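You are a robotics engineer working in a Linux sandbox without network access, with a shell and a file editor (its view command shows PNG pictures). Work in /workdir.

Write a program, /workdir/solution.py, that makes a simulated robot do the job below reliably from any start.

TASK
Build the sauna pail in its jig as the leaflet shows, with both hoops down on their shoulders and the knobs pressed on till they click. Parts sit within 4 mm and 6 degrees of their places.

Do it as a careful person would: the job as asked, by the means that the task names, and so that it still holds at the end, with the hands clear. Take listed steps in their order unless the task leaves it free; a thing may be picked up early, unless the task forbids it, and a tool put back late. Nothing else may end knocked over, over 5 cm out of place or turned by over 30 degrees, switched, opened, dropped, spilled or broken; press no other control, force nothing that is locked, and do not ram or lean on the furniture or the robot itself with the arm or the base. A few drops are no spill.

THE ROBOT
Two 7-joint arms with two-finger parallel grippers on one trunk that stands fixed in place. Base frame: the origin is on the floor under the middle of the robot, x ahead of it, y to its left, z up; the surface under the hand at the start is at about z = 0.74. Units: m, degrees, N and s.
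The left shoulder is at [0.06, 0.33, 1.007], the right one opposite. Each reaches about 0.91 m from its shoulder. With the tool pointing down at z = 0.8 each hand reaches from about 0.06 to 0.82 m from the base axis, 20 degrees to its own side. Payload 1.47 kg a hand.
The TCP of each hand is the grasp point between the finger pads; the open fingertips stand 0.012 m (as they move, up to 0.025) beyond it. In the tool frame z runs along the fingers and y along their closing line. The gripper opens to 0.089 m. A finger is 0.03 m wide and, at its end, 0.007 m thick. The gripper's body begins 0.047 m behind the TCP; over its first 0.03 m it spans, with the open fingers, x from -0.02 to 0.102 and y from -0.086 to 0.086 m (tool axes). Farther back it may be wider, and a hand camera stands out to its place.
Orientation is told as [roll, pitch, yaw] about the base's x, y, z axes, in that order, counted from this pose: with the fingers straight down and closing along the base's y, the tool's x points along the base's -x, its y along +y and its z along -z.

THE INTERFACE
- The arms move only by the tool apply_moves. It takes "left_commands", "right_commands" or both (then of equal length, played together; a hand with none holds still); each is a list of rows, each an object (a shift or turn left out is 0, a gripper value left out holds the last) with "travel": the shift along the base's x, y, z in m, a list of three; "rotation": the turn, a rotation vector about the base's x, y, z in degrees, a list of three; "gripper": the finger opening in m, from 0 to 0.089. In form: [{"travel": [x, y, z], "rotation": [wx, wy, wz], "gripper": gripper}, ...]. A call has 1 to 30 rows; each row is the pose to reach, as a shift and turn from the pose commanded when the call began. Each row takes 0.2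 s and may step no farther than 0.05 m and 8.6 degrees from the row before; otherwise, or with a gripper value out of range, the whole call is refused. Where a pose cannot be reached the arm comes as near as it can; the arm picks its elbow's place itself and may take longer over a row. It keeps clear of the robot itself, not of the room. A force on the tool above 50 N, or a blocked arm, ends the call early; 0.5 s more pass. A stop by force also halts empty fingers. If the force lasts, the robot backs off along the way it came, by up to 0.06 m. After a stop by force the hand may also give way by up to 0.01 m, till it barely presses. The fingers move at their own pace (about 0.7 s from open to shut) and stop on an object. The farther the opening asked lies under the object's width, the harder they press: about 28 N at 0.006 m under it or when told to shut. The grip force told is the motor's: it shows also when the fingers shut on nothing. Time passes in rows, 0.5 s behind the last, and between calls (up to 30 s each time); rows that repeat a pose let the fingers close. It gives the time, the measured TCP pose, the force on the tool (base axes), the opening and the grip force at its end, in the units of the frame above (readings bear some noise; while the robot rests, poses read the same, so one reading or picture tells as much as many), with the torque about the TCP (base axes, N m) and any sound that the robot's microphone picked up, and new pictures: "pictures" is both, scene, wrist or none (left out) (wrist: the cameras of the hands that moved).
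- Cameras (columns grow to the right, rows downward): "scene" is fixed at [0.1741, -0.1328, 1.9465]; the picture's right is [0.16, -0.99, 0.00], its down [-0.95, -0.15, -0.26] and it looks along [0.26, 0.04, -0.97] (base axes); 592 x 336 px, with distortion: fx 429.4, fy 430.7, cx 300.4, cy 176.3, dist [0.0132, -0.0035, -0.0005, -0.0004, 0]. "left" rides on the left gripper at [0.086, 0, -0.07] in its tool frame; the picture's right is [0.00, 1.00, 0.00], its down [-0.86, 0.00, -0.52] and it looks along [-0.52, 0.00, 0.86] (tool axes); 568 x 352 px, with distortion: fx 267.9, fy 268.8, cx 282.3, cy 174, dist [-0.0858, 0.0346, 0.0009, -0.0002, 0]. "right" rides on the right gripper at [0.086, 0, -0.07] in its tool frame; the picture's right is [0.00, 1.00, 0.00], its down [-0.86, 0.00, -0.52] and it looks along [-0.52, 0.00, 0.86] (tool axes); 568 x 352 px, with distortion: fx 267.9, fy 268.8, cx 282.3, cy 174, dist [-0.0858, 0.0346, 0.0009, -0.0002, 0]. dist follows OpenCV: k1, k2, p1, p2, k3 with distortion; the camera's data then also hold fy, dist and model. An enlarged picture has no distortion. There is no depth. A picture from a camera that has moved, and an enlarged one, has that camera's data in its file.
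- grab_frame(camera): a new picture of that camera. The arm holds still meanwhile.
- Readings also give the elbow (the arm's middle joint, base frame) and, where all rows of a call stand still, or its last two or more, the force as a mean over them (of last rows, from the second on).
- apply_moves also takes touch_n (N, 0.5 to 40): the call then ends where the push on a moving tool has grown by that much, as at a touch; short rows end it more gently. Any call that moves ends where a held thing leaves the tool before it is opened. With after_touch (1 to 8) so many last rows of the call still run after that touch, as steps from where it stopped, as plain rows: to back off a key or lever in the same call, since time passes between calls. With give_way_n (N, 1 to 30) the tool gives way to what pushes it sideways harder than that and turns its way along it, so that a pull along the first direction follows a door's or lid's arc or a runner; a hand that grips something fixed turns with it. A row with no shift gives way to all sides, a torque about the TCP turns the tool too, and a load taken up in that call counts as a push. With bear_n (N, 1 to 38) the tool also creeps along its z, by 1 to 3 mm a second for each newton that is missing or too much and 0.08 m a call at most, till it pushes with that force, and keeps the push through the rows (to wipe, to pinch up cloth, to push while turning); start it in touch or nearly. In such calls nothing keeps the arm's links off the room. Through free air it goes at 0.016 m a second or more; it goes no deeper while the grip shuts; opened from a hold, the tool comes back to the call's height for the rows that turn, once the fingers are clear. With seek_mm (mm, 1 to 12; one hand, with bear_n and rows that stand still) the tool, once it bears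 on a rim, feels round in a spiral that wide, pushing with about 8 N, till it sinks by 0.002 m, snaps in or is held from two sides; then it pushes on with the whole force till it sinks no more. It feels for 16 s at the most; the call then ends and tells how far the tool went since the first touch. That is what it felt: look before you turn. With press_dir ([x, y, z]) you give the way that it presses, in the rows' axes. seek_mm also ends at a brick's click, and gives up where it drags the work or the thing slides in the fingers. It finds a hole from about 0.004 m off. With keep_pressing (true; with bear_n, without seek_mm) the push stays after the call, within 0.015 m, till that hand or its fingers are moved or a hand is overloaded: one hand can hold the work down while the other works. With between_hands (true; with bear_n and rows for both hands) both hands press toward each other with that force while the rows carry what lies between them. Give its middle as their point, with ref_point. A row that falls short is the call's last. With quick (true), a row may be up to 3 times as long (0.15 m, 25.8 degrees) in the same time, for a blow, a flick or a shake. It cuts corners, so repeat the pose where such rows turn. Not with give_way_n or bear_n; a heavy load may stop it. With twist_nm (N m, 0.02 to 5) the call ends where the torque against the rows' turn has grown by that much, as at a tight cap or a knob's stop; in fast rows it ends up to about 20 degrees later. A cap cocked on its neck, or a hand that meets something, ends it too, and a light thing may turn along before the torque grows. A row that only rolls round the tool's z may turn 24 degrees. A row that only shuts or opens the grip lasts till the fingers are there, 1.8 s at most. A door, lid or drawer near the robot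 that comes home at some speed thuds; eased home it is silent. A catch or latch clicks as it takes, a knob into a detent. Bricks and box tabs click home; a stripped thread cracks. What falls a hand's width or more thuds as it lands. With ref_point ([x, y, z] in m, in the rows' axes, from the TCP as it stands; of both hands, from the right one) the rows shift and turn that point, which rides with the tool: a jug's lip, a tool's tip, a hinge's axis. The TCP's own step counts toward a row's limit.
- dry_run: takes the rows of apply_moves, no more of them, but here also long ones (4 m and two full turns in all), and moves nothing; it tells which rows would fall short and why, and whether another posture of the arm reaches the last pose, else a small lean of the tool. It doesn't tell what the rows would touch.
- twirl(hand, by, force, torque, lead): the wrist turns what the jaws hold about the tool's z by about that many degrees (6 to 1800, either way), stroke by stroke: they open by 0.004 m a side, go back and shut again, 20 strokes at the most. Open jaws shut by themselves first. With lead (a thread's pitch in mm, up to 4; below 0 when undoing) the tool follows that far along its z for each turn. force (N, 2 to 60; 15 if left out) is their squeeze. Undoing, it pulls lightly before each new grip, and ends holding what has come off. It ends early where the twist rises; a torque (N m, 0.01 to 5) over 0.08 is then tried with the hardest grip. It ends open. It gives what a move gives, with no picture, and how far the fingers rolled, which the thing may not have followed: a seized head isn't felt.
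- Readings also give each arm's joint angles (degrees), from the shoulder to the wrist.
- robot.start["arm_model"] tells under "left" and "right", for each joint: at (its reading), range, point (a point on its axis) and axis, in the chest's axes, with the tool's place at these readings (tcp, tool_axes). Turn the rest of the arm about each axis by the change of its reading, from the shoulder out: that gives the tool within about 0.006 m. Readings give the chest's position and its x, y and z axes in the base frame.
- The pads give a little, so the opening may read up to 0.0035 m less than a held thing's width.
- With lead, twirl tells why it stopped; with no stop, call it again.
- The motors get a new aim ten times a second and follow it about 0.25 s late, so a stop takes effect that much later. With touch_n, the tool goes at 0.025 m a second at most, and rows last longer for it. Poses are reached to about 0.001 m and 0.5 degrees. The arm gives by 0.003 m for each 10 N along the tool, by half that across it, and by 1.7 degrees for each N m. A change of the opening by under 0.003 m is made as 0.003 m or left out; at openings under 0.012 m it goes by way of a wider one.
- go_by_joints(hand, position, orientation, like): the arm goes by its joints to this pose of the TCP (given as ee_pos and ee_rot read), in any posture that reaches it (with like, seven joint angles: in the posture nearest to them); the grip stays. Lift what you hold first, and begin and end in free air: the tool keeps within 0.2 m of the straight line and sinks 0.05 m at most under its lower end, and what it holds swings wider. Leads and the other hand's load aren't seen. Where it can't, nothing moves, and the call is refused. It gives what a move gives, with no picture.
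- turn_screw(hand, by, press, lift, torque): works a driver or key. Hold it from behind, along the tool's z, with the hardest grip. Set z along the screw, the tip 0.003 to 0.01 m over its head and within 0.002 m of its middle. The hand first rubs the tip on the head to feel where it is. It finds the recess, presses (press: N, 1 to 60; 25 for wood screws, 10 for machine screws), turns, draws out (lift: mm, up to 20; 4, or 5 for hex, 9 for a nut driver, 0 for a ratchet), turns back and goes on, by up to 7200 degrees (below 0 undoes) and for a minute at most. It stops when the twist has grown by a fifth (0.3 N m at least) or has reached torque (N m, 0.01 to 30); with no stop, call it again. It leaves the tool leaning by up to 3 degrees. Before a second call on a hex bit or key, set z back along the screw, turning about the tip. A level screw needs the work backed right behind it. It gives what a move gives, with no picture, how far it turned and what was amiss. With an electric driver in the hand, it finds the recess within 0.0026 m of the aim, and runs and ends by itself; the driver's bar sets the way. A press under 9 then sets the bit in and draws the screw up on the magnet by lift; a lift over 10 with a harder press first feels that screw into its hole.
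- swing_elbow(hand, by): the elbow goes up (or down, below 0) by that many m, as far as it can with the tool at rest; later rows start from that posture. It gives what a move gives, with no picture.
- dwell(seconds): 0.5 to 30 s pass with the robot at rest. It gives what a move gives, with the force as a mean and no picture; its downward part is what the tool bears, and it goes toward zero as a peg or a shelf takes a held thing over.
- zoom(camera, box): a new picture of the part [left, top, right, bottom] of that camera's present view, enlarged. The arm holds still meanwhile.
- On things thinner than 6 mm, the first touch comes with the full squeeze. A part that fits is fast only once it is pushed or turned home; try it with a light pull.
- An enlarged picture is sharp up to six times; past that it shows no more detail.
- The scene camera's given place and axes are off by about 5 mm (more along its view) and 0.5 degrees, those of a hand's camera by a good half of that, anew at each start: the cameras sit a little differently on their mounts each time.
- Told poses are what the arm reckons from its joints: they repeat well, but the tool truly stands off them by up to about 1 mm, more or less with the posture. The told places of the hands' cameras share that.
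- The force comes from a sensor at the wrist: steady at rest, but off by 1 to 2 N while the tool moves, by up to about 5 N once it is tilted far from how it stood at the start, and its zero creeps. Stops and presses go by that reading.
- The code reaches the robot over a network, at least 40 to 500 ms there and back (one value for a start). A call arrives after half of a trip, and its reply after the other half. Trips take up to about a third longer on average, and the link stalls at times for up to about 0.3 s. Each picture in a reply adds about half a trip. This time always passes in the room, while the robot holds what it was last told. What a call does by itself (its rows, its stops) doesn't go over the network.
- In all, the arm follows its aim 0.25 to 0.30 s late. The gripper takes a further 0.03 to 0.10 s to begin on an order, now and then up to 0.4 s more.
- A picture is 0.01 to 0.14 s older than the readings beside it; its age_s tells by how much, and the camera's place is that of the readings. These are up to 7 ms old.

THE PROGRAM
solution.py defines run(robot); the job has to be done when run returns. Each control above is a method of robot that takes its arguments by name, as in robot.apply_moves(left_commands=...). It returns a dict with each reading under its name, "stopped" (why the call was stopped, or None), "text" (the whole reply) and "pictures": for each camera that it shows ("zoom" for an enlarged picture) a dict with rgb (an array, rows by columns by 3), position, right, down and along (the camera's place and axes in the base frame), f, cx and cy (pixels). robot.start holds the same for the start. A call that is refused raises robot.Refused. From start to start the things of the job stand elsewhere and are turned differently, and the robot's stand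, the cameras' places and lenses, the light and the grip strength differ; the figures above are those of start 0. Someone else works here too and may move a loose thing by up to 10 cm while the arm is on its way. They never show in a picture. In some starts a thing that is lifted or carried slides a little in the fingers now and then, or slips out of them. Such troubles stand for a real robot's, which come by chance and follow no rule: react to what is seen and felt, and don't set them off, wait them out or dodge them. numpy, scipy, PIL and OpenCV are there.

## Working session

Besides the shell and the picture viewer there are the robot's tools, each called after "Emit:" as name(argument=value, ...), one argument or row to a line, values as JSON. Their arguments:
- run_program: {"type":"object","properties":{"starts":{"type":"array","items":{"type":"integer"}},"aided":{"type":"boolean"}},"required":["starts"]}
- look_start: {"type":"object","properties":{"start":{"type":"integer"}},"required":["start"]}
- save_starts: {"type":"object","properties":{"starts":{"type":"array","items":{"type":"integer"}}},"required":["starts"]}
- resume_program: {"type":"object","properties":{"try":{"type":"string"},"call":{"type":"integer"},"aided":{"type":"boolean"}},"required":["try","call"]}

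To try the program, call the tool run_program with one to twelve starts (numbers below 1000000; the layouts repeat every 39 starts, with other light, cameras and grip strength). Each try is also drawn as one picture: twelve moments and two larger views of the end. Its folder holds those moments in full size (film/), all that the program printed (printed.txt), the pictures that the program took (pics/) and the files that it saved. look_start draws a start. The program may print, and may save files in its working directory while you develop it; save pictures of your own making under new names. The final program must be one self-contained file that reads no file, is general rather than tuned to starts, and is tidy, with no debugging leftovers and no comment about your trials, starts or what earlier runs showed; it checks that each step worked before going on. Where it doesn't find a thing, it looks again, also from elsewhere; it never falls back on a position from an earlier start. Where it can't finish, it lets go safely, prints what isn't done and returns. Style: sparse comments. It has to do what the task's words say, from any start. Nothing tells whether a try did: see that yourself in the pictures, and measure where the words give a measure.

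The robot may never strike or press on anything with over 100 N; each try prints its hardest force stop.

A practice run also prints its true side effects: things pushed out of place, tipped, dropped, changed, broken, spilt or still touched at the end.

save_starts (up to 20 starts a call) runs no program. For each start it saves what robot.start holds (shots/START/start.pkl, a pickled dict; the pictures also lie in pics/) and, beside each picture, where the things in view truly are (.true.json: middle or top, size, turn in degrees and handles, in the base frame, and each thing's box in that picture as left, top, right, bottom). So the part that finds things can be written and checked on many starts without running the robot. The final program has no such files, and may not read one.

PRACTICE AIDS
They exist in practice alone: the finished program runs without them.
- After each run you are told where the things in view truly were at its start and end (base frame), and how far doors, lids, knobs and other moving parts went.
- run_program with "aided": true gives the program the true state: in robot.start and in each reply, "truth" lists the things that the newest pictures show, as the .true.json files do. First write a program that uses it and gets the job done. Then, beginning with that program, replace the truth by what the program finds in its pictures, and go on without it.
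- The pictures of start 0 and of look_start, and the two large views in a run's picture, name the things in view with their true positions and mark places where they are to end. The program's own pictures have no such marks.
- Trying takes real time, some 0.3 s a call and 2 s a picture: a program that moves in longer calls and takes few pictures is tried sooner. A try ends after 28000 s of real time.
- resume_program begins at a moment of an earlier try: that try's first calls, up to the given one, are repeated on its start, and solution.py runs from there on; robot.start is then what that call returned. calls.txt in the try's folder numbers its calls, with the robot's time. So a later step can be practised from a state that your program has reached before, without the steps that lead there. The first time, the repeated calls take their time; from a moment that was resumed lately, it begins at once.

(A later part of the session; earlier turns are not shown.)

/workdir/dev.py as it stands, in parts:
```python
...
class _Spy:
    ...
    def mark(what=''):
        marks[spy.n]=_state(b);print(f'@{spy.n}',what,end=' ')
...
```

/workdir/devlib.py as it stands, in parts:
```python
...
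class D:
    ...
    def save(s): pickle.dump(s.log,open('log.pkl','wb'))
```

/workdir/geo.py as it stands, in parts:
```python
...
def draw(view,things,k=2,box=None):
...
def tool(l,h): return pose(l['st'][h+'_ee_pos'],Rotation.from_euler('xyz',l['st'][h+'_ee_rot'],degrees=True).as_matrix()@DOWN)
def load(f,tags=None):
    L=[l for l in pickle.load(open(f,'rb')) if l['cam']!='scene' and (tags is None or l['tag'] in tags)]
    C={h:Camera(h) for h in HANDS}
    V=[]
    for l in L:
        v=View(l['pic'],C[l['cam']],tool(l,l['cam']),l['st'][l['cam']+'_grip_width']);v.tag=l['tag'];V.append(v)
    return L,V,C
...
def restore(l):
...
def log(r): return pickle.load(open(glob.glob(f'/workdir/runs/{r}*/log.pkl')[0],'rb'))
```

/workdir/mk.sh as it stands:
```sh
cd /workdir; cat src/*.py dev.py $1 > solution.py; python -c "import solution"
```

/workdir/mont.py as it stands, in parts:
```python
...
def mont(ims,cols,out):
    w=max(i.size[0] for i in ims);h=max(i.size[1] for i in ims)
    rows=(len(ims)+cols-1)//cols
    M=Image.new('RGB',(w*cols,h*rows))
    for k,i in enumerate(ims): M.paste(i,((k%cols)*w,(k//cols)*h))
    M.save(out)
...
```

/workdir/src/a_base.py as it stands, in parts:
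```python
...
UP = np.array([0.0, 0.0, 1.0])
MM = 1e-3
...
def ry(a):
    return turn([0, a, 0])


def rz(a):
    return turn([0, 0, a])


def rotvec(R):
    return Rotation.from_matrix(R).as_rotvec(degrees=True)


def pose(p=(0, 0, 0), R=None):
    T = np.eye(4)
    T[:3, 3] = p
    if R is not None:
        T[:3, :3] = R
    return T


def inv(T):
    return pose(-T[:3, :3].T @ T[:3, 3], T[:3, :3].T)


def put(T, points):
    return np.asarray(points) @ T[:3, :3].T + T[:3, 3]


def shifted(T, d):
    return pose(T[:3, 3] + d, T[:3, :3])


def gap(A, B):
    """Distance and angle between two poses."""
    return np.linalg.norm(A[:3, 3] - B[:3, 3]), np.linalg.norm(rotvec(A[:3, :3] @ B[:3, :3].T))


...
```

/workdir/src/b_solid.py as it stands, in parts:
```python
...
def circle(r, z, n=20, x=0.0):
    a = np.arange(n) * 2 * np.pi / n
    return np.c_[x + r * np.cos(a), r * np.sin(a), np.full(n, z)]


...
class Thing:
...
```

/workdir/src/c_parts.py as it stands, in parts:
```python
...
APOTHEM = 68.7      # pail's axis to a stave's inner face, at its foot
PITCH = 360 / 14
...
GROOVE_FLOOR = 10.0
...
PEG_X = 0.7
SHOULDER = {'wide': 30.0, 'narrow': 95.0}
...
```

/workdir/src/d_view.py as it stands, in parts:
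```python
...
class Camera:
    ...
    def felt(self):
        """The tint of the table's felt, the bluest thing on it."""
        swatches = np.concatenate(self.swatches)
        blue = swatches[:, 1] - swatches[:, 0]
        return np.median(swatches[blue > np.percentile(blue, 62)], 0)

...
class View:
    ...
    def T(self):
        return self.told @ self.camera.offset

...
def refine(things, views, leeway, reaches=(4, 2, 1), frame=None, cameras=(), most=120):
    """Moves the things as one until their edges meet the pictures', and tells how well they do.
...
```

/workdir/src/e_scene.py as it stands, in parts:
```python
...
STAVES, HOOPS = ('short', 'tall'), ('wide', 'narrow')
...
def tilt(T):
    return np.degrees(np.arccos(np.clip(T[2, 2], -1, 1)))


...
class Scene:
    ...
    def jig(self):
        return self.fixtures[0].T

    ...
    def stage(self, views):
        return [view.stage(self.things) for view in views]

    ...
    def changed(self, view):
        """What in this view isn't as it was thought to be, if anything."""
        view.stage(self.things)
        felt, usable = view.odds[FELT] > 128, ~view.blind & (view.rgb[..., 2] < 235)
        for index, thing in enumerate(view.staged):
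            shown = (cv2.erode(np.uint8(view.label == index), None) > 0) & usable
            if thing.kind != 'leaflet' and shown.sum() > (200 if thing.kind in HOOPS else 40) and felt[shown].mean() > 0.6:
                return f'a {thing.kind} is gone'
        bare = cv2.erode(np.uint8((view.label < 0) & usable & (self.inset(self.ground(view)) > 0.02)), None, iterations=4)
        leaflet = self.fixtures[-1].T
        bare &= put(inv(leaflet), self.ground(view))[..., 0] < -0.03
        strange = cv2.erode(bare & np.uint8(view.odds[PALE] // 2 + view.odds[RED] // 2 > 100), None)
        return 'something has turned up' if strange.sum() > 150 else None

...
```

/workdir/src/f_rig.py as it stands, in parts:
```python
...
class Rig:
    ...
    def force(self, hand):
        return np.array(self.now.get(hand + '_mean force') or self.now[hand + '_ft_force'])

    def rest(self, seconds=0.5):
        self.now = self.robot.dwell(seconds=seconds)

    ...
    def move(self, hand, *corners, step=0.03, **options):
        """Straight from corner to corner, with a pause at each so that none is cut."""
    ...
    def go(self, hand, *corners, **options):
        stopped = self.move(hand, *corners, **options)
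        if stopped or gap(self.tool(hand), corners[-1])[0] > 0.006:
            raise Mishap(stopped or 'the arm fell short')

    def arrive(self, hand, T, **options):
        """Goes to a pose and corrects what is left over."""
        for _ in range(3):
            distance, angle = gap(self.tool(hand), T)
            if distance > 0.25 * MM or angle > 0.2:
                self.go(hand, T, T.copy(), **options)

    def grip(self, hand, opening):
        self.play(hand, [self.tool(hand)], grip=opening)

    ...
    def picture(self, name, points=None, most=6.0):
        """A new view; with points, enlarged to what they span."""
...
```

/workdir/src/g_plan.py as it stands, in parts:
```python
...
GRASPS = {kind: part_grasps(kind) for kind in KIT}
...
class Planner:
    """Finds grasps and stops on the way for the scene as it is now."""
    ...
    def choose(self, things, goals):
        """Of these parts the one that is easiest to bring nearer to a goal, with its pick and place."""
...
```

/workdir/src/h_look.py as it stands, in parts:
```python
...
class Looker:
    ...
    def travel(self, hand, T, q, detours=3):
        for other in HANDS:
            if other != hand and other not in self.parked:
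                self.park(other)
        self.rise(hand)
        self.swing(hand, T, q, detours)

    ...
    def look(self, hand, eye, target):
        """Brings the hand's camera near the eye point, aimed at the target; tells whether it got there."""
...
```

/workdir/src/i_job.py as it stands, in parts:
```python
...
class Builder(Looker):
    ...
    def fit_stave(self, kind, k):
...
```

```bash
cd /workdir && python - <<'E'
import pickle
D=pickle.load(open('runs/012_start3/marks.pkl','rb'))
print(D['marks'].keys())
for t in D['texts'][495:520]:
    print(t[0],t[1],{k:(len(v) if isinstance(v,list) else v) for k,v in t[2].items()})
print(D['texts'][505][3])
import json
print(json.dumps(json.load(open('shots/3/pics/000_scene.true.json')))[:3500])
E
```

```text
dict_keys([85, 119, 153, 186, 219, 253, 286, 320, 354, 388, 421, 454, 487, 520])
496 apply_moves {'left_commands': 1}
497 apply_moves {'left_commands': 5}
498 apply_moves {'left_commands': 1}
499 apply_moves {'left_commands': 1}
500 apply_moves {'left_commands': 1}
501 apply_moves {'left_commands': 1}
502 apply_moves {'left_commands': 6}
503 apply_moves {'left_commands': 10}
504 go_by_joints {'hand': 'left', 'position': 3, 'orientation': 3, 'like': 7}
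505 apply_moves {'left_commands': 4}
506 dwell {'seconds': 0.5}
507 grab_frame {'camera': 'left'}
508 apply_moves {'left_commands': 1}
509 apply_moves {'left_commands': 1}
510 apply_moves {'left_commands': 1}
511 apply_moves {'left_commands': 22, 'touch_n': 4}
512 apply_moves {'left_commands': 4}
513 apply_moves {'left_commands': 1}
514 apply_moves {'left_commands': 1}
515 apply_moves {'left_commands': 22, 'touch_n': 4}
516 apply_moves {'left_commands': 1}
517 apply_moves {'left_commands': 5}
518 dwell {'seconds': 0.5}
519 grab_frame {'camera': 'left'}
520 apply_moves {'left_commands': 6}
clock: 802.1
left_ee_pos: [0.3542, 0.0292, 1.011]
left_ee_rot: [1.7, -20.1, 76.7]
left_ft_force: [0.5, 0.5, -0.1]
left_mean force: [0.5, 0.52, -0.13]
left_wrist_torque: [-0.07, 0.07, 0.0]
left_grip_width: 0.0111
left_finger_force: 28.0
left_joint angles: [46.5, 0.4, 7.1, 108.4, -14.1, 85.9, -46.5]
left_elbow: [0.093, 0.2861, 1.2999]
right_ee_pos: [0.25, -0.5999, 1.1503]
right_ee_rot: [0.0, -0.2, 40.0]
right_ft_force: [0.8, -0.8, -0.3]
right_mean force: [0.82, -0.63, -0.33]
right_wrist_torque: [0.11, 0.12, 0.01]
right_grip_width: 0.02
right_finger_force: 0.1
right_joint angles: [-53.1, -26.0, -1.4, 111.6, -0.4, 94.4, 85.7]
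right_elbow: [0.0101, -0.2662, 1.2929]
chest position: [-0.0001, -0.0001, 1.0069]
chest axes: [[1.0, 0.0, 0.0], [0.0, 1.0, 0.0], [0.0, 0.0, 1.0]]
{"time_s": 0.0, "things": [{"name": "tall brown stave", "centre": [0.236, -0.203, 0.839], "size": [0.022, 0.038, 0.199], "yaw": -139.0, "tilt": 0, "foot_top_z": [0.74, 0.939], "box": [244, 180, 262, 249]}, {"name": "short pale stave", "centre": [0.617, -0.198, 0.802], "size": [0.02, 0.038, 0.125], "yaw": 170.0, "tilt": 0, "foot_top_z": [0.74, 0.865], "box": [377, 150, 396, 194]}, {"name": "short pale stave", "centre": [0.451, -0.102, 0.802], "size": [0.02, 0.038, 0.125], "yaw": -177.0, "tilt": 0, "foot_top_z": [0.74, 0.865], "box": [307, 148, 320, 189]}, {"name": "short pale stave", "centre": [0.603, -0.08, 0.802], "size": [0.02, 0.038, 0.125], "yaw": 132.0, "tilt": 0, "foot_top_z": [0.74, 0.865], "box": [350, 129, 364, 170]}, {"name": "short pale stave", "centre": [0.313, -0.042, 0.802], "size": [0.02, 0.038, 0.125], "yaw": -53.0, "tilt": 0, "foot_top_z": [0.74, 0.865], "box": [248, 152, 264, 196]}, {"name": "short pale stave", "centre": [0.556, 0.059, 0.802], "size": [0.02, 0.038, 0.125], "yaw": 20.0, "tilt": 0, "foot_top_z": [0.74, 0.865], "box": [312, 110, 324, 148]}, {"name": "short pale stave", "centre": [0.568, -0.003, 0.802], "size": [0.02, 0.038, 0.125], "yaw": -134.0, "tilt": 0, "foot_top_z": [0.74, 0.865], "box": [324, 119, 339, 158]}, {"name": "tall brown stave", "centre": [0.282, 0.053, 0.839], "size": [0.022, 0.038, 0.199], "yaw": 126.0, "tilt": 0, "foot_top_z": [0.74, 0.939], "box": [225, 116, 239, 178]}, {"name": "short pale stave", "centre": [0.424, 0.245, 0.802], "size": [0.02, 0.038, 0.125], "yaw": 118.0, "tilt": 0, "foot_top_z": [0.74, 0.865], "box": [248, 91, 259, 128]}, {"name": "short pale stave", "centre":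 [0.232, 0.236, 0.802], "size": [0.02, 0.038, 0.125], "yaw": -169.0, "tilt": 0, "foot_top_z": [0.74, 0.865], "box": [189, 107, 204, 148]}, {"name": "short pale stave", "centre": [0.236, -0.009, 0.802], "size": [0.02, 0.038, 0.125], "yaw": -145.0, "tilt": 0, "foot_top_z": [0.74, 0.865], "box": [216, 154, 233, 197]}, {"name": "short pale stave", "centre": [0.519, 0.116, 0.802], "size": [0.02, 0.038, 0.125], "yaw": 102.0, "tilt": 0, "foot_top_z": [0.74, 0.865], "box": [292, 103, 304, 139]}, {"name": "short pale stave", "centre": [0.328, 0.476, 0.802], "size": [0.02, 0.038, 0.125], "yaw": -83.0, "tilt": 0, "foot_top_z": [0.74, 0.865], "box": [197, 81, 211, 103]}, {"name": "short pale stave", "centre": [0.242, 0.364, 0.802], "size": [0.02, 0.038, 0.125], "yaw": 102.0, "tilt": 0, "foot_top_z": [0.74, 0.865], "box": [178, 89, 193, 126]}, {"name": "wide copper hoop", "centre": [0.507, 0.438, 0.748], "size": [0.172, 0.172, 0.017], "yaw": 51.0, "tilt": 0, "foot_top_z": [0.74, 0.757], "box": [232, 78, 278, 106]}, {"name": "narrow copper hoop", "centre": [0.418, -0.346, 0.748], "size": [0.161, 0.161, 0.017], "yaw": 52.0, "tilt": 0, "foot_top_z": [0.74, 0.757], "box": [317, 226, 389, 288]}]}
```

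```bash
cd /workdir && python - <<'E'
import re
s=open('src/e_scene.py').read()
s=s.replace("if thing.kind != 'leaflet' and shown.sum() > (200 if thing.kind in HOOPS else 40) and felt[shown].mean() > 0.6:",
"if thing in self.loose and shown.sum() > (200 if thing.kind in HOOPS else 40) and felt[shown].mean() > 0.6:")
open('src/e_scene.py','w').write(s)
E
cat > x1.py <<'E'

RESUME=('012_start3',520)
def MAIN(b):
    rig,scene=b.rig,b.scene
    b.fit_stave('short',4)
    b.mark('staves done')
    for kind in HOOPS:
        choice=Planner(rig.arm,scene).choose([t for t in scene.loose if t.kind==kind],[scene.jig@pose([0,0,0.129])])
        stops,thing,pick,visit=choice
        print(kind,stops,pick.hand,pick.cost,visit.cost)
        b.pick(thing,pick)
        hand,goal=visit.hand,visit.spot
        corners,q=visit.loaded
        b.travel(hand,corners[-1],q)
        tool_for=lambda z: goal@pose([0,0,z])@inv(b.held.T)
        rig.go(hand,corners[2],tool_for(0.095))
        for z in (0.095,0.03):
            rig.go(hand,tool_for(z),step=0.005,touch_n=4)
            rig.rest()
            view=rig.picture(hand)
            part=Thing(kind,view.tool@b.held.T)
            view.stage(scene.things+[part])
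            ql=refine([part],[view],(1,0.5,2,5,3,1),(8,5,3,2,1),view.tool@pose(0.02*UP),most=300)
            d=inv(view.tool)@part.T@inv(b.held.T)
            print(' held',ql,((inv(view.tool)@part.T)[:3,3]-b.held.T[:3,3]).round(4)/MM,rotvec(d[:3,:3]).round(1),rig.force(hand),rig.now[hand+'_wrist_torque'])
            b.held.T=inv(view.tool)@part.T
            targets=[t for t in scene.built if t.kind in STAVES]
            copies=[Thing(t.kind,t.T) for t in targets]
            view.stage([t for t in scene.things if t not in targets]+copies+[part])
            seen=refine(copies,[view],(1.5,1.5,0,0,0,0.1),(2,1,0.6),scene.jig,most=60)
            shift=copies[0].T@inv(targets[0].T)
            print(' target',seen,((inv(scene.jig)@shift@scene.jig)[:3,3]/MM).round(2))
            b.note('hoop',view)
            rig.go(hand,tool_for(z))
        goal=shift@goal
        print(rig.move(hand,tool_for(0),step=0.005,touch_n=4))
        rig.arrive(hand,tool_for(0))
        b.mark('before release')
        rig.grip(hand,0.013);print(rig.now['text'][-300:] if 'sound' in rig.now['text'] else 'silent',[k for k in rig.now if 'sound' in k])
        b.held=None
        rig.go(hand,shifted(rig.tool(hand),0.09*UP))
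        thing=Thing(kind,scene.jig@pose([0,0,(GROOVE_FLOOR+SHOULDER[kind])*MM]));scene.built.append(thing)
        views=[]
        for a in (140,220):
            b.look(hand,scene.jig[:3,3]+rz(a)@[0.25,0,0.38],scene.jig[:3,3]+0.05*UP)
            views.append(rig.picture(hand,put(scene.jig,np.r_[circle(100,20),circle(100,140)]*MM)).stage(scene.things))
        ql=refine([thing],views,(1,1,5,4,4,0),(8,5,3,2,1),most=300)
        print(' hoop at',ql,(inv(scene.jig)@thing.T)[:3,3]/MM,tilt(thing.T))
        for v in views: b.note('after',v)
        b.mark('hoop done')
E
sh mk.sh x1.py
```

```text
(no output)
```

Emit:
resume_program(
  try="012_start3",
  call=520,
)

```text
start 3: the program ran to its end; ended at 985 s after 111 calls; force stops 0; side effects: none; picture: runs/013_start3/film.png
truly, at the start (base frame, m): tall brown stave middle [0.236, -0.203, 0.839], turned -139.0 degrees; short pale stave middle [0.617, -0.198, 0.802], turned 170.0 degrees; short pale stave middle [0.451, -0.102, 0.802], turned -177.0 degrees; short pale stave middle [0.603, -0.08, 0.802], turned 132.0 degrees; short pale stave middle [0.313, -0.042, 0.802], turned -53.0 degrees; short pale stave middle [0.556, 0.059, 0.802], turned 20.0 degrees; short pale stave middle [0.568, -0.003, 0.802], turned -134.0 degrees; tall brown stave middle [0.282, 0.053, 0.839], turned 126.0 degrees; short pale stave middle [0.424, 0.245, 0.802], turned 118.0 degrees; short pale stave middle [0.232, 0.236, 0.802], turned -169.0 degrees; short pale stave middle [0.236, -0.009, 0.802], turned -145.0 degrees; short pale stave middle [0.519, 0.116, 0.802], turned 102.0 degrees; short pale stave middle [0.328, 0.476, 0.802], turned -83.0 degrees; short pale stave middle [0.242, 0.364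, 0.802], turned 102.0 degrees; wide copper hoop middle [0.507, 0.438, 0.748], turned 51.0 degrees; narrow copper hoop middle [0.418, -0.346, 0.748], turned 52.0 degrees
truly, at the end (base frame, m): tall brown stave middle [0.432, -0.055, 0.849], turned -90.0 degrees; short pale stave middle [0.504, 0.037, 0.813], turned 13.0 degrees; short pale stave middle [0.398, 0.088, 0.812], turned 115.0 degrees; short pale stave middle [0.49, -0.027, 0.813], turned -38.0 degrees; short pale stave middle [0.399, -0.049, 0.812], turned -115.0 degrees; short pale stave middle [0.372, 0.068, 0.812], turned 141.0 degrees; short pale stave middle [0.464, -0.048, 0.812], turned -63.0 degrees; tall brown stave middle [0.43, 0.095, 0.849], turned 90.0 degrees; short pale stave middle [0.503, 0.004, 0.813], turned -12.0 degrees; short pale stave middle [0.357, 0.038, 0.812], turned 167.0 degrees; short pale stave middle [0.463, 0.088, 0.812], turned 64.0 degrees; short pale stave middle [0.488, 0.067, 0.812], turned 39.0 degrees; short pale stave middle [0.371, -0.028, 0.812], turned -142.0 degrees; short pale stave middle [0.356, 0.004, 0.812], turned -167.0 degrees; wide copper hoop middle [0.43, 0.019, 0.789], turned 120.0 degrees; narrow copper hoop middle [0.431, 0.02, 0.854], turned -25.0 degrees
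@520  slot 4 stops 0 left [0.241 0.364 0.802] 0 10 1.4 1.8
pick short left 0.55 [0.0009 0.0003 0.    ] (0.0007552351159273678, 1.623890590881343)
  grip 0.0111 [ 0.12  0.58 -0.11] (0.0010265644345944444, 0.4451590915495248)
  held 0.64 [ 1.1 -0.6 -0.6] [ 0.3  0.9 -0.4] target 0.37 [ 0.29 -1.17 -0.  ]
  down None [ 0.1  0.5 -0.3]
  seat stopped in row 21 (left hand): the force on the tool changed by as much as was asked; the commanded pose now lies on the row's line, as far along as the tool got [-0.3  0.2 -0.2] [0.1 0.6 0.6]
  placed 0.6 [-0.6  0.2 -0.1] [ 1.   0.4 -0.2]
@553 staves done wide 0 left 6.683542608243442e-14 2.7431168447833443e-11
pick wide left 0.21 [ 0.0003 -0.      0.0003] (0.00042231708656379895, 2.9661584086555504)
  grip 0.0041 [0.51 0.29 0.53] (0.000767088753345558, 0.4126646311193993)
 held 0.5525693448287362 [ 0.2 -0.2  3.9] [-1.6 -0.4  0.1] [ 0.06  0.31 -1.5 ] [-0.03, -0.1, 0.0]
 target 0.26861679736189054 [-0.44  0.55  0.  ]
 held 0.46710732131705496 [-0.4 -0.3  1.3] [-0.3 -0.8 -0.1] [ 0.08  0.38 -1.32] [-0.04, -0.1, 0.0]
 target 0.23489415403227829 [-0.6   0.63 -0.  ]
None
@583 before release silent []
 hoop at 0.5294353043826494 [ 1.36897755 -0.34237507 41.82944425] 1.636522777032942
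@592 hoop done narrow 0 left 1.0436096431476471e-14 2.7431168447833443e-11
pick narrow left 0.52 [-0.0007 -0.0006 -0.0001] (0.000894897260722155, 0.8242807910874119)
  grip 0.0041 [ 0.31  0.46 -0.11] (0.00020002378818371677, 0.4267049173182149)
 held 0.39259454183875764 [-0.5 -0.8  3.6] [-0.8 -1.4 -0.1] [ 0.51  0.58 -1.31] [-0.06, -0.02, 0.01]
 target 0.29012511071316016 [-0.37  0.26 -0.  ]
 held 0.5703318964304517 [-1.  -0.1 -2.3] [ 0.5 -6.2  0.2] [ 0.42  0.62 -1.37] [-0.08, -0.04, 0.0]
 target 0.2481627981237857 [-0.27  0.38 -0.  ]
None
@622 before release silent []
 hoop at 0.4790358834506467 [  0.76482893   0.4663843  105.91280293] 1.092887982215737
@631 hoop done clock 984.4 cpu 4
```

```bash
cd /workdir && ls runs/013_start3 && cat mont.py && python - <<'E'
from PIL import Image
import glob
fs=sorted(glob.glob('runs/013_start3/n*_hoop.jpg')+glob.glob('runs/013_start3/n*_after.jpg'))
ims=[Image.open(f).resize((710,440)) for f in fs]
W=Image.new('RGB',(710*2,440*4))
for i,m in enumerate(ims): W.paste(m,(710*(i%2),440*(i//2)))
W.save('v/a.png');print(fs)
E
```

```text
calls.txt
film
film.png
log.pkl
marks.pkl
n001_inspect.jpg
n002_placed.jpg
n003_hoop.jpg
n004_hoop.jpg
n005_after.jpg
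n006_after.jpg
n007_hoop.jpg
n008_hoop.jpg
n009_after.jpg
n010_after.jpg
pics
printed.txt
solution.py
import sys,pickle,numpy as np
from PIL import Image
def mont(ims,cols,out):
    w=max(i.size[0] for i in ims);h=max(i.size[1] for i in ims)
    rows=(len(ims)+cols-1)//cols
    M=Image.new('RGB',(w*cols,h*rows))
    for k,i in enumerate(ims): M.paste(i,((k%cols)*w,(k//cols)*h))
    M.save(out)
if __name__=='__main__':
    mont([Image.open(f) for f in sys.argv[3:]],int(sys.argv[2]),sys.argv[1])
['runs/013_start3/n003_hoop.jpg', 'runs/013_start3/n004_hoop.jpg', 'runs/013_start3/n005_after.jpg', 'runs/013_start3/n006_after.jpg', 'runs/013_start3/n007_hoop.jpg', 'runs/013_start3/n008_hoop.jpg', 'runs/013_start3/n009_after.jpg', 'runs/013_start3/n010_after.jpg']
```

View /workdir/v/a.png

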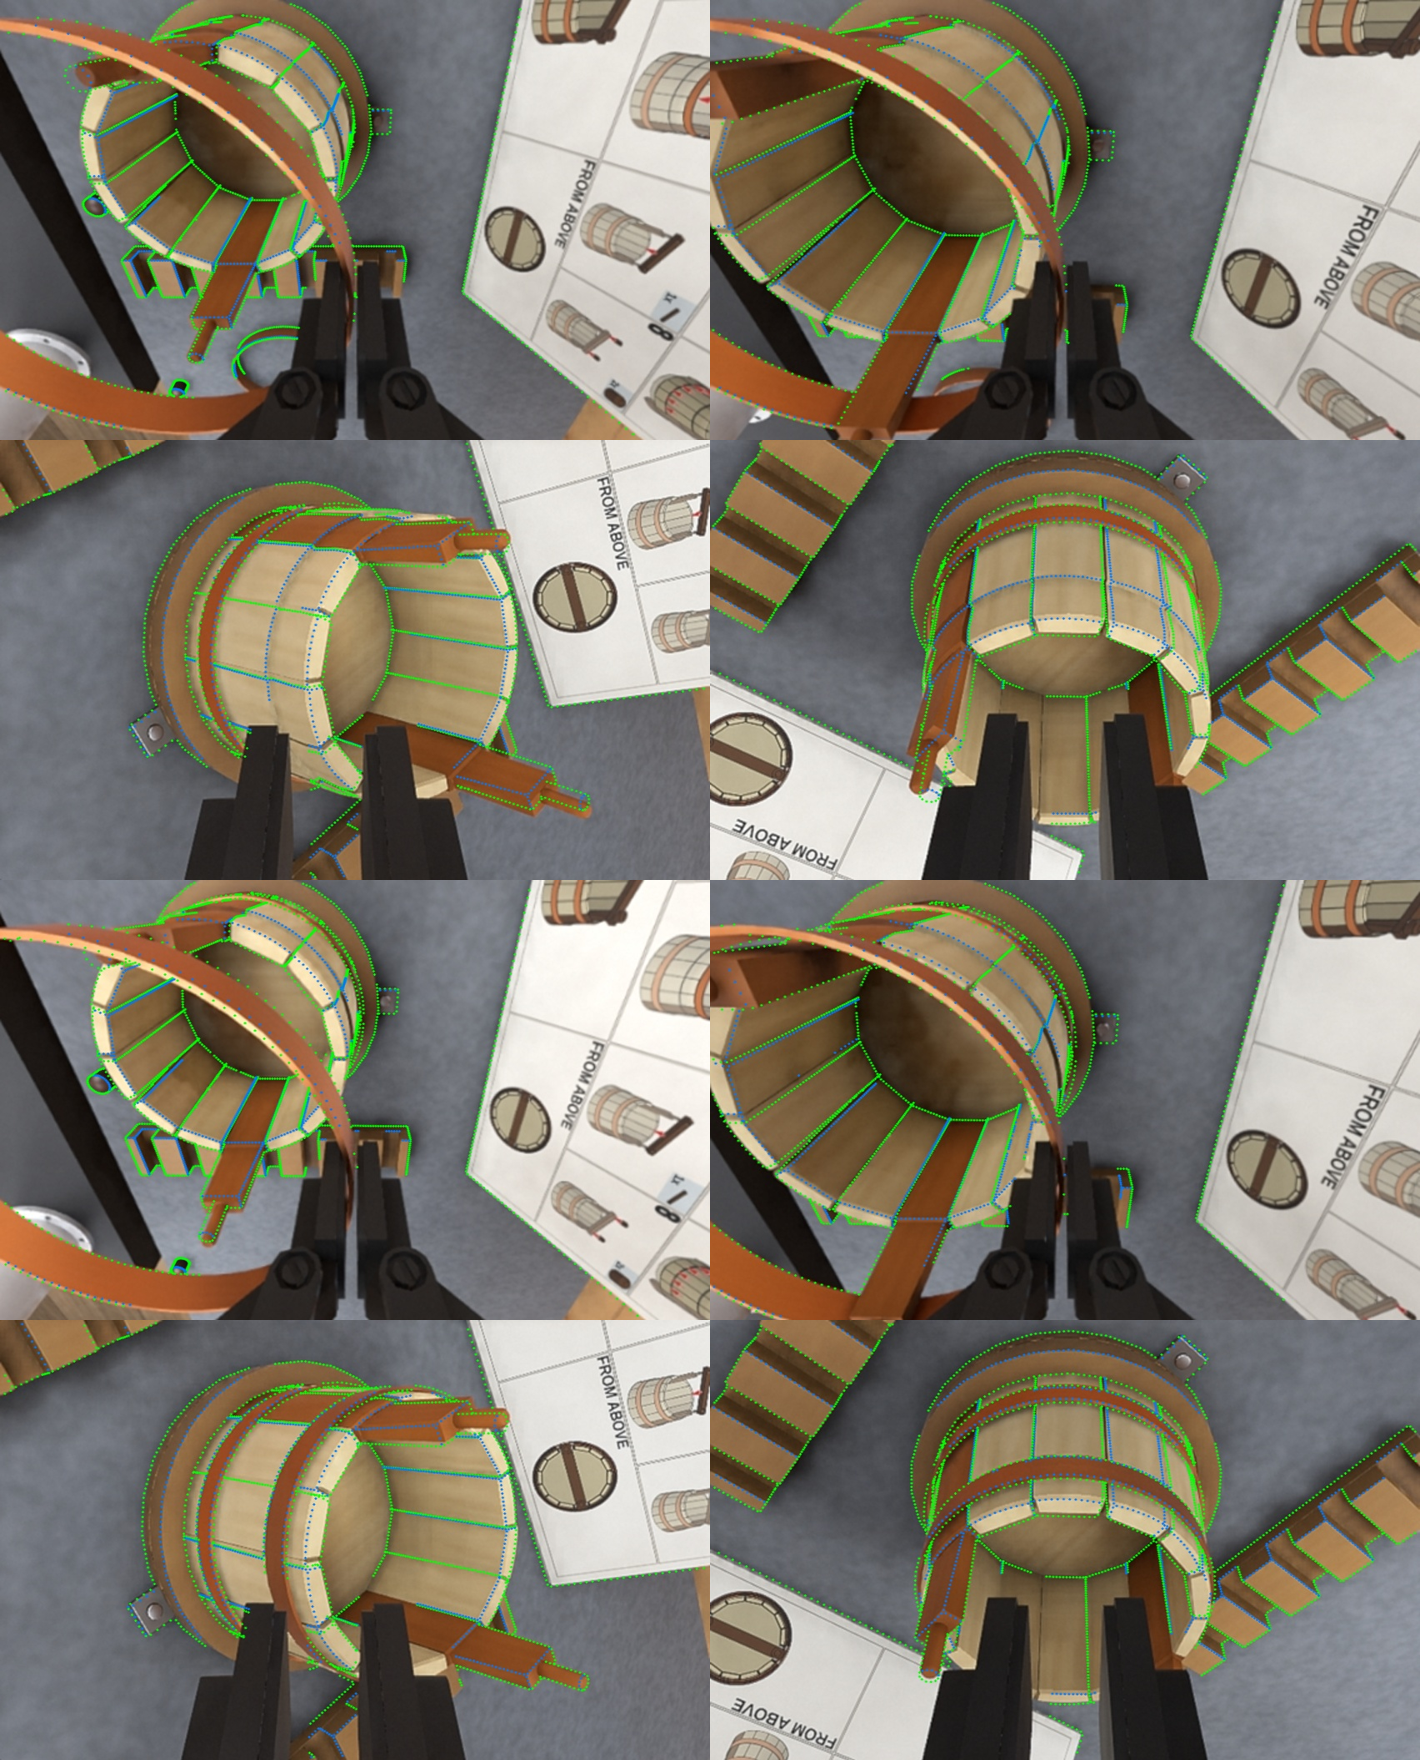

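```bash
cd /workdir && cat > t10.py <<'E'
exec(open('geo.py').read())
L=log('013')
ims=[]
for i,l in enumerate(L):
    S,v,h=restore(l)
    print(i,l['n'],h and h.kind)
    if h and h.kind in HOOPS:
        g=GRASPS[h.kind]
        nominal=min((inv(x.T) for x in g),key=lambda T:gap(T,h.T)[0])
        for ry_ in (-6,0,6):
            part=Thing(h.kind,v.tool@pose(0.02*UP,ry(ry_))@pose(-0.02*UP)@nominal)
            v.stage(S.things+[part])
            q=refine([part],[v],(1,0.5,2,3,3,1),(4,2.5,1.5,1),v.tool@pose(0.02*UP),most=300)
            d=inv(v.tool@pose(0.02*UP))@part.T@inv(nominal)@pose(0.02*UP)
            print('  ',ry_,round(q,2),(d[:3,3]/MM).round(1),rotvec(d[:3,:3]).round(1))
            if ry_==0: ims.append(draw(v,[part],2))
mont(ims[:1]+ims[3:],1,'v/a.png')
E
python t10.py
```

```text
0 523 None
1 526 None
2 540 short
3 552 None
4 556 None
5 559 None
6 574 wide
   -6 0.37 [ 0.3 -0.3 -1.5] [ 1.2 -6.6  0.6]
   0 0.55 [ 0.1 -0.6  1.7] [-1.5 -0.4  0.1]
   6 0.54 [ 0.2 -0.5  1.6] [-1.6 -0.4  0.1]
7 578 wide
   -6 0.4 [ 0.3 -0.4 -0.9] [ 1.4 -6.6  0.6]
   0 0.5 [ 0.1 -0.5  1.2] [-2.  -0.6  0.1]
   6 0.5 [ 0.2 -0.5  1.3] [-1.9 -0.5  0. ]
8 589 None
9 592 None
10 595 None
11 598 None
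12 613 narrow
   -6 0.28 [ 0.2 -0.7 -2.5] [-1.  -6.2  0.2]
   0 0.51 [-0.1 -0.6  0.5] [-1.2 -0.4 -0. ]
   6 0.51 [ 0.1 -0.6  0.4] [-1.2 -0.3 -0.1]
13 617 narrow
   -6 0.56 [ 0.1 -0.6  0.2] [-0.6 -7.5 -0.1]
   0 0.55 [ 0.2 -0.6  0.2] [-0.5 -7.4 -0.1]
   6 0.17 [-0.1 -0.   4.9] [-0.7  2.5 -0.3]
14 628 None
15 631 None
```

View /workdir/v/a.png

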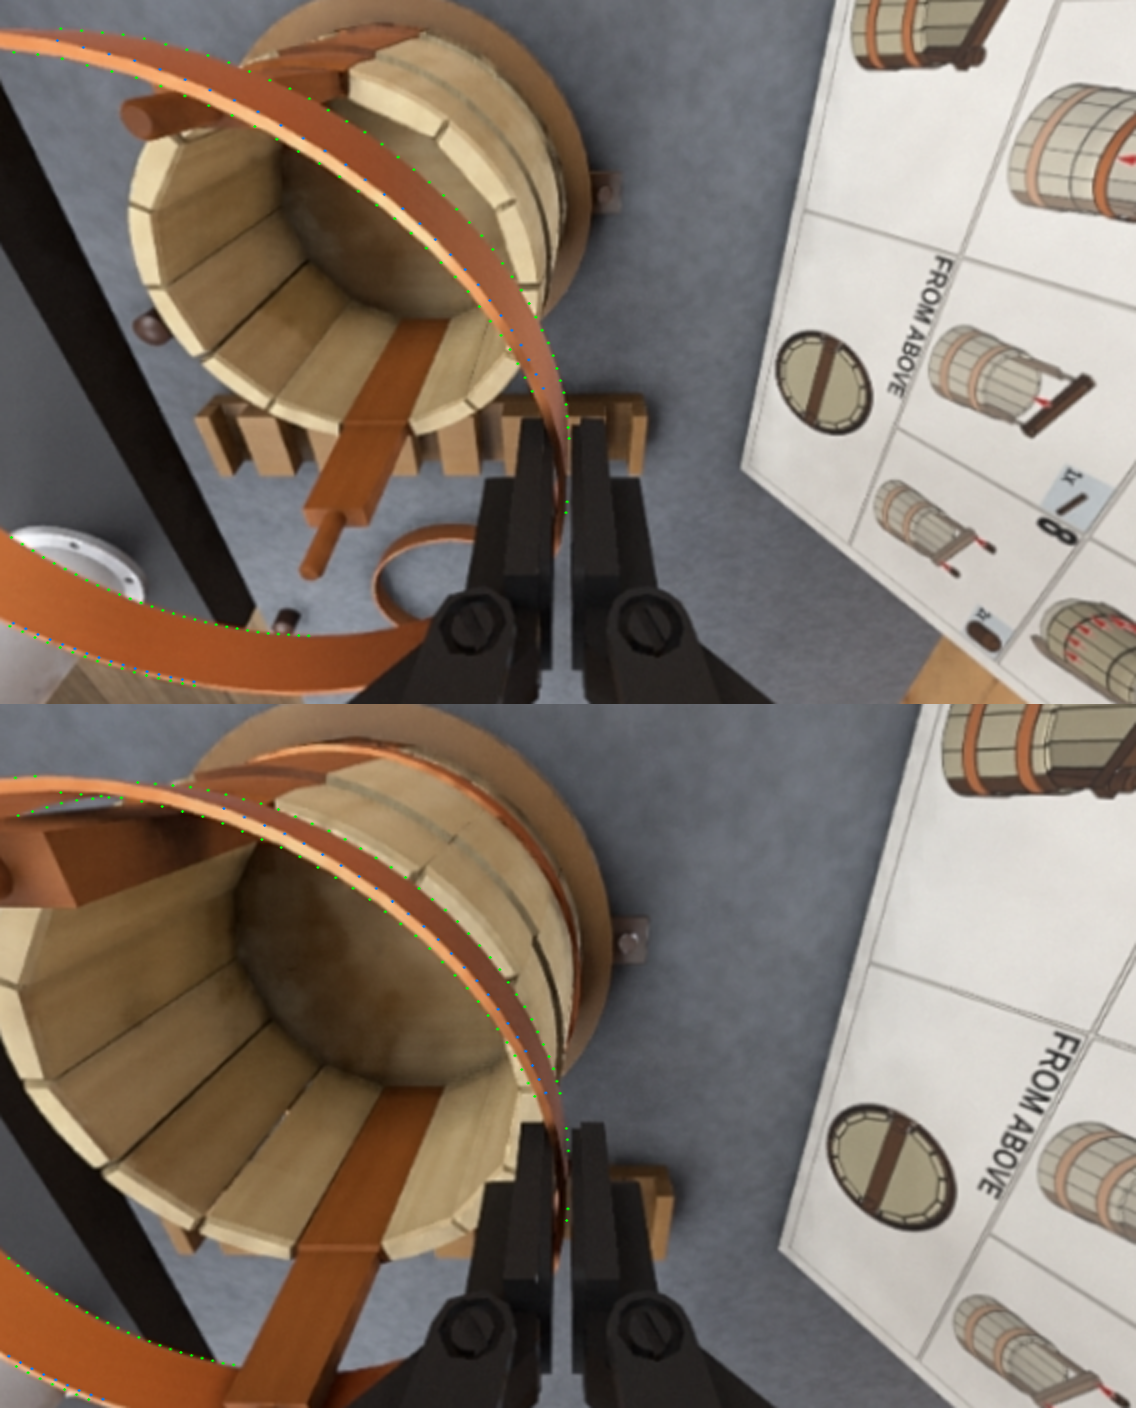

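```bash
cd /workdir && cat > t10.py <<'E'
exec(open('geo.py').read())
L=log('013')
S,_,_=restore(L[12])
V=[restore(L[i])[1] for i in (8,9,12)]
W=[restore(L[i])[1] for i in (14,15)]
def slot(k): return S.jig@pose(R=rz(90+k*PITCH))@pose([APOTHEM*MM,0,GROOVE_FLOOR*MM])
for views in (V,W):
  for t,k in zip(S.built[:2],(0,7)):
    print('was',(put(inv(slot(k))@t.T,np.array([PEG_X,0,175])*MM)/MM).round(1))
    t.T=slot(k)
    S.stage(views)
    q=refine([t],views,(0.7,1.5,0.3,1.5,1.5,1),(3,2,1),t.T,most=300)
    print(k,round(q,2),(put(inv(slot(k))@t.T,np.array([[0,0,0],[PEG_X,0,175]])*MM)/MM).round(1).tolist(),rotvec((inv(slot(k))@t.T)[:3,:3]).round(1))
for i in (6,7,12,13):
    S2,v,h=restore(L[i]);T=inv(S.jig)@v.tool@h.T
    print(i,(T[:3,3]/MM).round(1),tilt(T),(inv(S.jig)@v.tool)[:3,3]/MM,(inv(S.jig)@v.tool)[:3,0].round(2))
mont([draw(v,S.built[:2],2) for v in S.stage(V[1:])],1,'v/a.png')
D=pickle.load(open('runs/013_start3/marks.pkl','rb'))
for t in D['texts']:
    if 612<t[0]<624: print(t[0],t[1],{k:(len(v) if isinstance(v,list) else v) for k,v in t[2].items()},[x for x in t[3].split('\n') if x.startswith('left') and ('ee_' in x or 'force' in x or 'torque' in x or 'width' in x) or 'stop' in x])
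E
python t10.py
```

```text
was [  0.5   1.8 175. ]
0 0.45 [[-0.1, -0.1, -0.1], [1.5, -0.1, 174.9]] [-0.   0.3 -0.1]
was [-1.00e-01  2.00e+00  1.75e+02]
7 0.47 [[-0.3, 0.2, -0.1], [4.4, 1.7, 174.8]] [-0.5  1.3  1.3]
was [ 1.500e+00 -1.000e-01  1.749e+02]
0 0.41 [[0.2, 0.0, -0.0], [1.4, -0.5, 175.0]] [ 0.2  0.2 -0.2]
was [  4.4   1.7 174.8]
7 0.48 [[-0.4, 1.0, -0.1], [-0.2, 2.2, 174.9]] [-0.4 -0.2  0.7]
6 [  0.    0.3 223.9] 0.14480395553286513 [8.40897474e+01 8.43176738e-02 2.55671266e+02] [ 0.  1. -0.]
7 [  0.2  -0.4 159.5] 0.16255051534101184 [ 85.43891145  -0.42439772 192.83802053] [-0.01  1.    0.01]
12 [ -0.5  -0.9 223.8] 0.1208722690165002 [ 78.14552432  -0.40374472 255.39797854] [-0.01  1.   -0.  ]
13 [  0.4   0.3 158.2] 0.24885160199418468 [ 8.03567627e+01 -1.30088695e-01  1.92168467e+02] [0.   1.   0.02]
613 grab_frame {'camera': 'left'} []
614 apply_moves {'left_commands': 1} ['left_ee_pos: [0.5098, 0.0193, 0.9986]', 'left_ee_rot: [-0.7, 1.6, -90.2]', 'left_ft_force: [0.1, 0.7, -1.4]', 'left_wrist_torque: [-0.08, -0.1, 0.0]', 'left_grip_width: 0.0041', 'left_finger_force: 26.2']
615 apply_moves {'left_commands': 14, 'touch_n': 4} ['left_ee_pos: [0.5102, 0.0192, 0.9326]', 'left_ee_rot: [-0.8, 1.2, -90.1]', 'left_ft_force: [0.4, 0.5, -1.3]', 'left_wrist_torque: [-0.06, -0.04, 0.0]', 'left_grip_width: 0.0041', 'left_finger_force: 25.9']
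616 dwell {'seconds': 0.5} ['left_ee_pos: [0.5104, 0.0192, 0.9323]', 'left_ee_rot: [-0.8, 1.2, -90.1]', 'left_ft_force: [0.4, 0.6, -1.4]', 'left_mean force: [0.42, 0.62, -1.37]', 'left_wrist_torque: [-0.08, -0.04, 0.0]', 'left_grip_width: 0.0041', 'left_finger_force: 26.2']
617 grab_frame {'camera': 'left'} []
618 apply_moves {'left_commands': 1} ['left_ee_pos: [0.51, 0.0169, 0.9319]', 'left_ee_rot: [-0.5, 7.4, -89.5]', 'left_ft_force: [0.4, 0.6, -1.3]', 'left_wrist_torque: [-0.07, -0.04, 0.0]', 'left_grip_width: 0.0041', 'left_finger_force: 26.4']
619 apply_moves {'left_commands': 7, 'touch_n': 4} ['left_ee_pos: [0.509, 0.0176, 0.9014]', 'left_ee_rot: [-0.4, 7.4, -90.0]', 'left_ft_force: [0.2, 0.6, 0.4]', 'left_wrist_torque: [-0.07, -0.04, 0.0]', 'left_grip_width: 0.0041', 'left_finger_force: 26.4']
620 apply_moves {'left_commands': 1} ['left_ee_pos: [0.509, 0.0173, 0.9015]', 'left_ee_rot: [-0.4, 8.1, -90.0]', 'left_ft_force: [0.3, 0.4, 0.3]', 'left_wrist_torque: [-0.1, -0.01, 0.0]', 'left_grip_width: 0.0041', 'left_finger_force: 26.0']
621 apply_moves {'left_commands': 1} ['left_ee_pos: [0.51, 0.0173, 0.9015]', 'left_ee_rot: [-0.1, 7.3, -89.9]', 'left_ft_force: [0.2, 0.8, 2.1]', 'left_wrist_torque: [-0.08, -0.01, 0.0]', 'left_grip_width: 0.0041', 'left_finger_force: 25.9']
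622 apply_moves {'left_commands': 1} ['left_ee_pos: [0.5094, 0.0175, 0.9015]', 'left_ee_rot: [-0.4, 7.4, -90.0]', 'left_ft_force: [0.3, 1.0, 2.5]', 'left_wrist_torque: [-0.07, -0.01, -0.01]', 'left_grip_width: 0.0041', 'left_finger_force: 26.1']
623 apply_moves {'left_commands': 1} ['left_ee_pos: [0.5097, 0.0173, 0.902]', 'left_ee_rot: [-0.6, 8.0, -90.0]', 'left_ft_force: [0.7, 0.7, 3.0]', 'left_mean force: [0.45, 0.81, 2.91]', 'left_wrist_torque: [-0.07, 0.1, -0.01]', 'left_grip_width: 0.0127', 'left_finger_force: 0.1']
```

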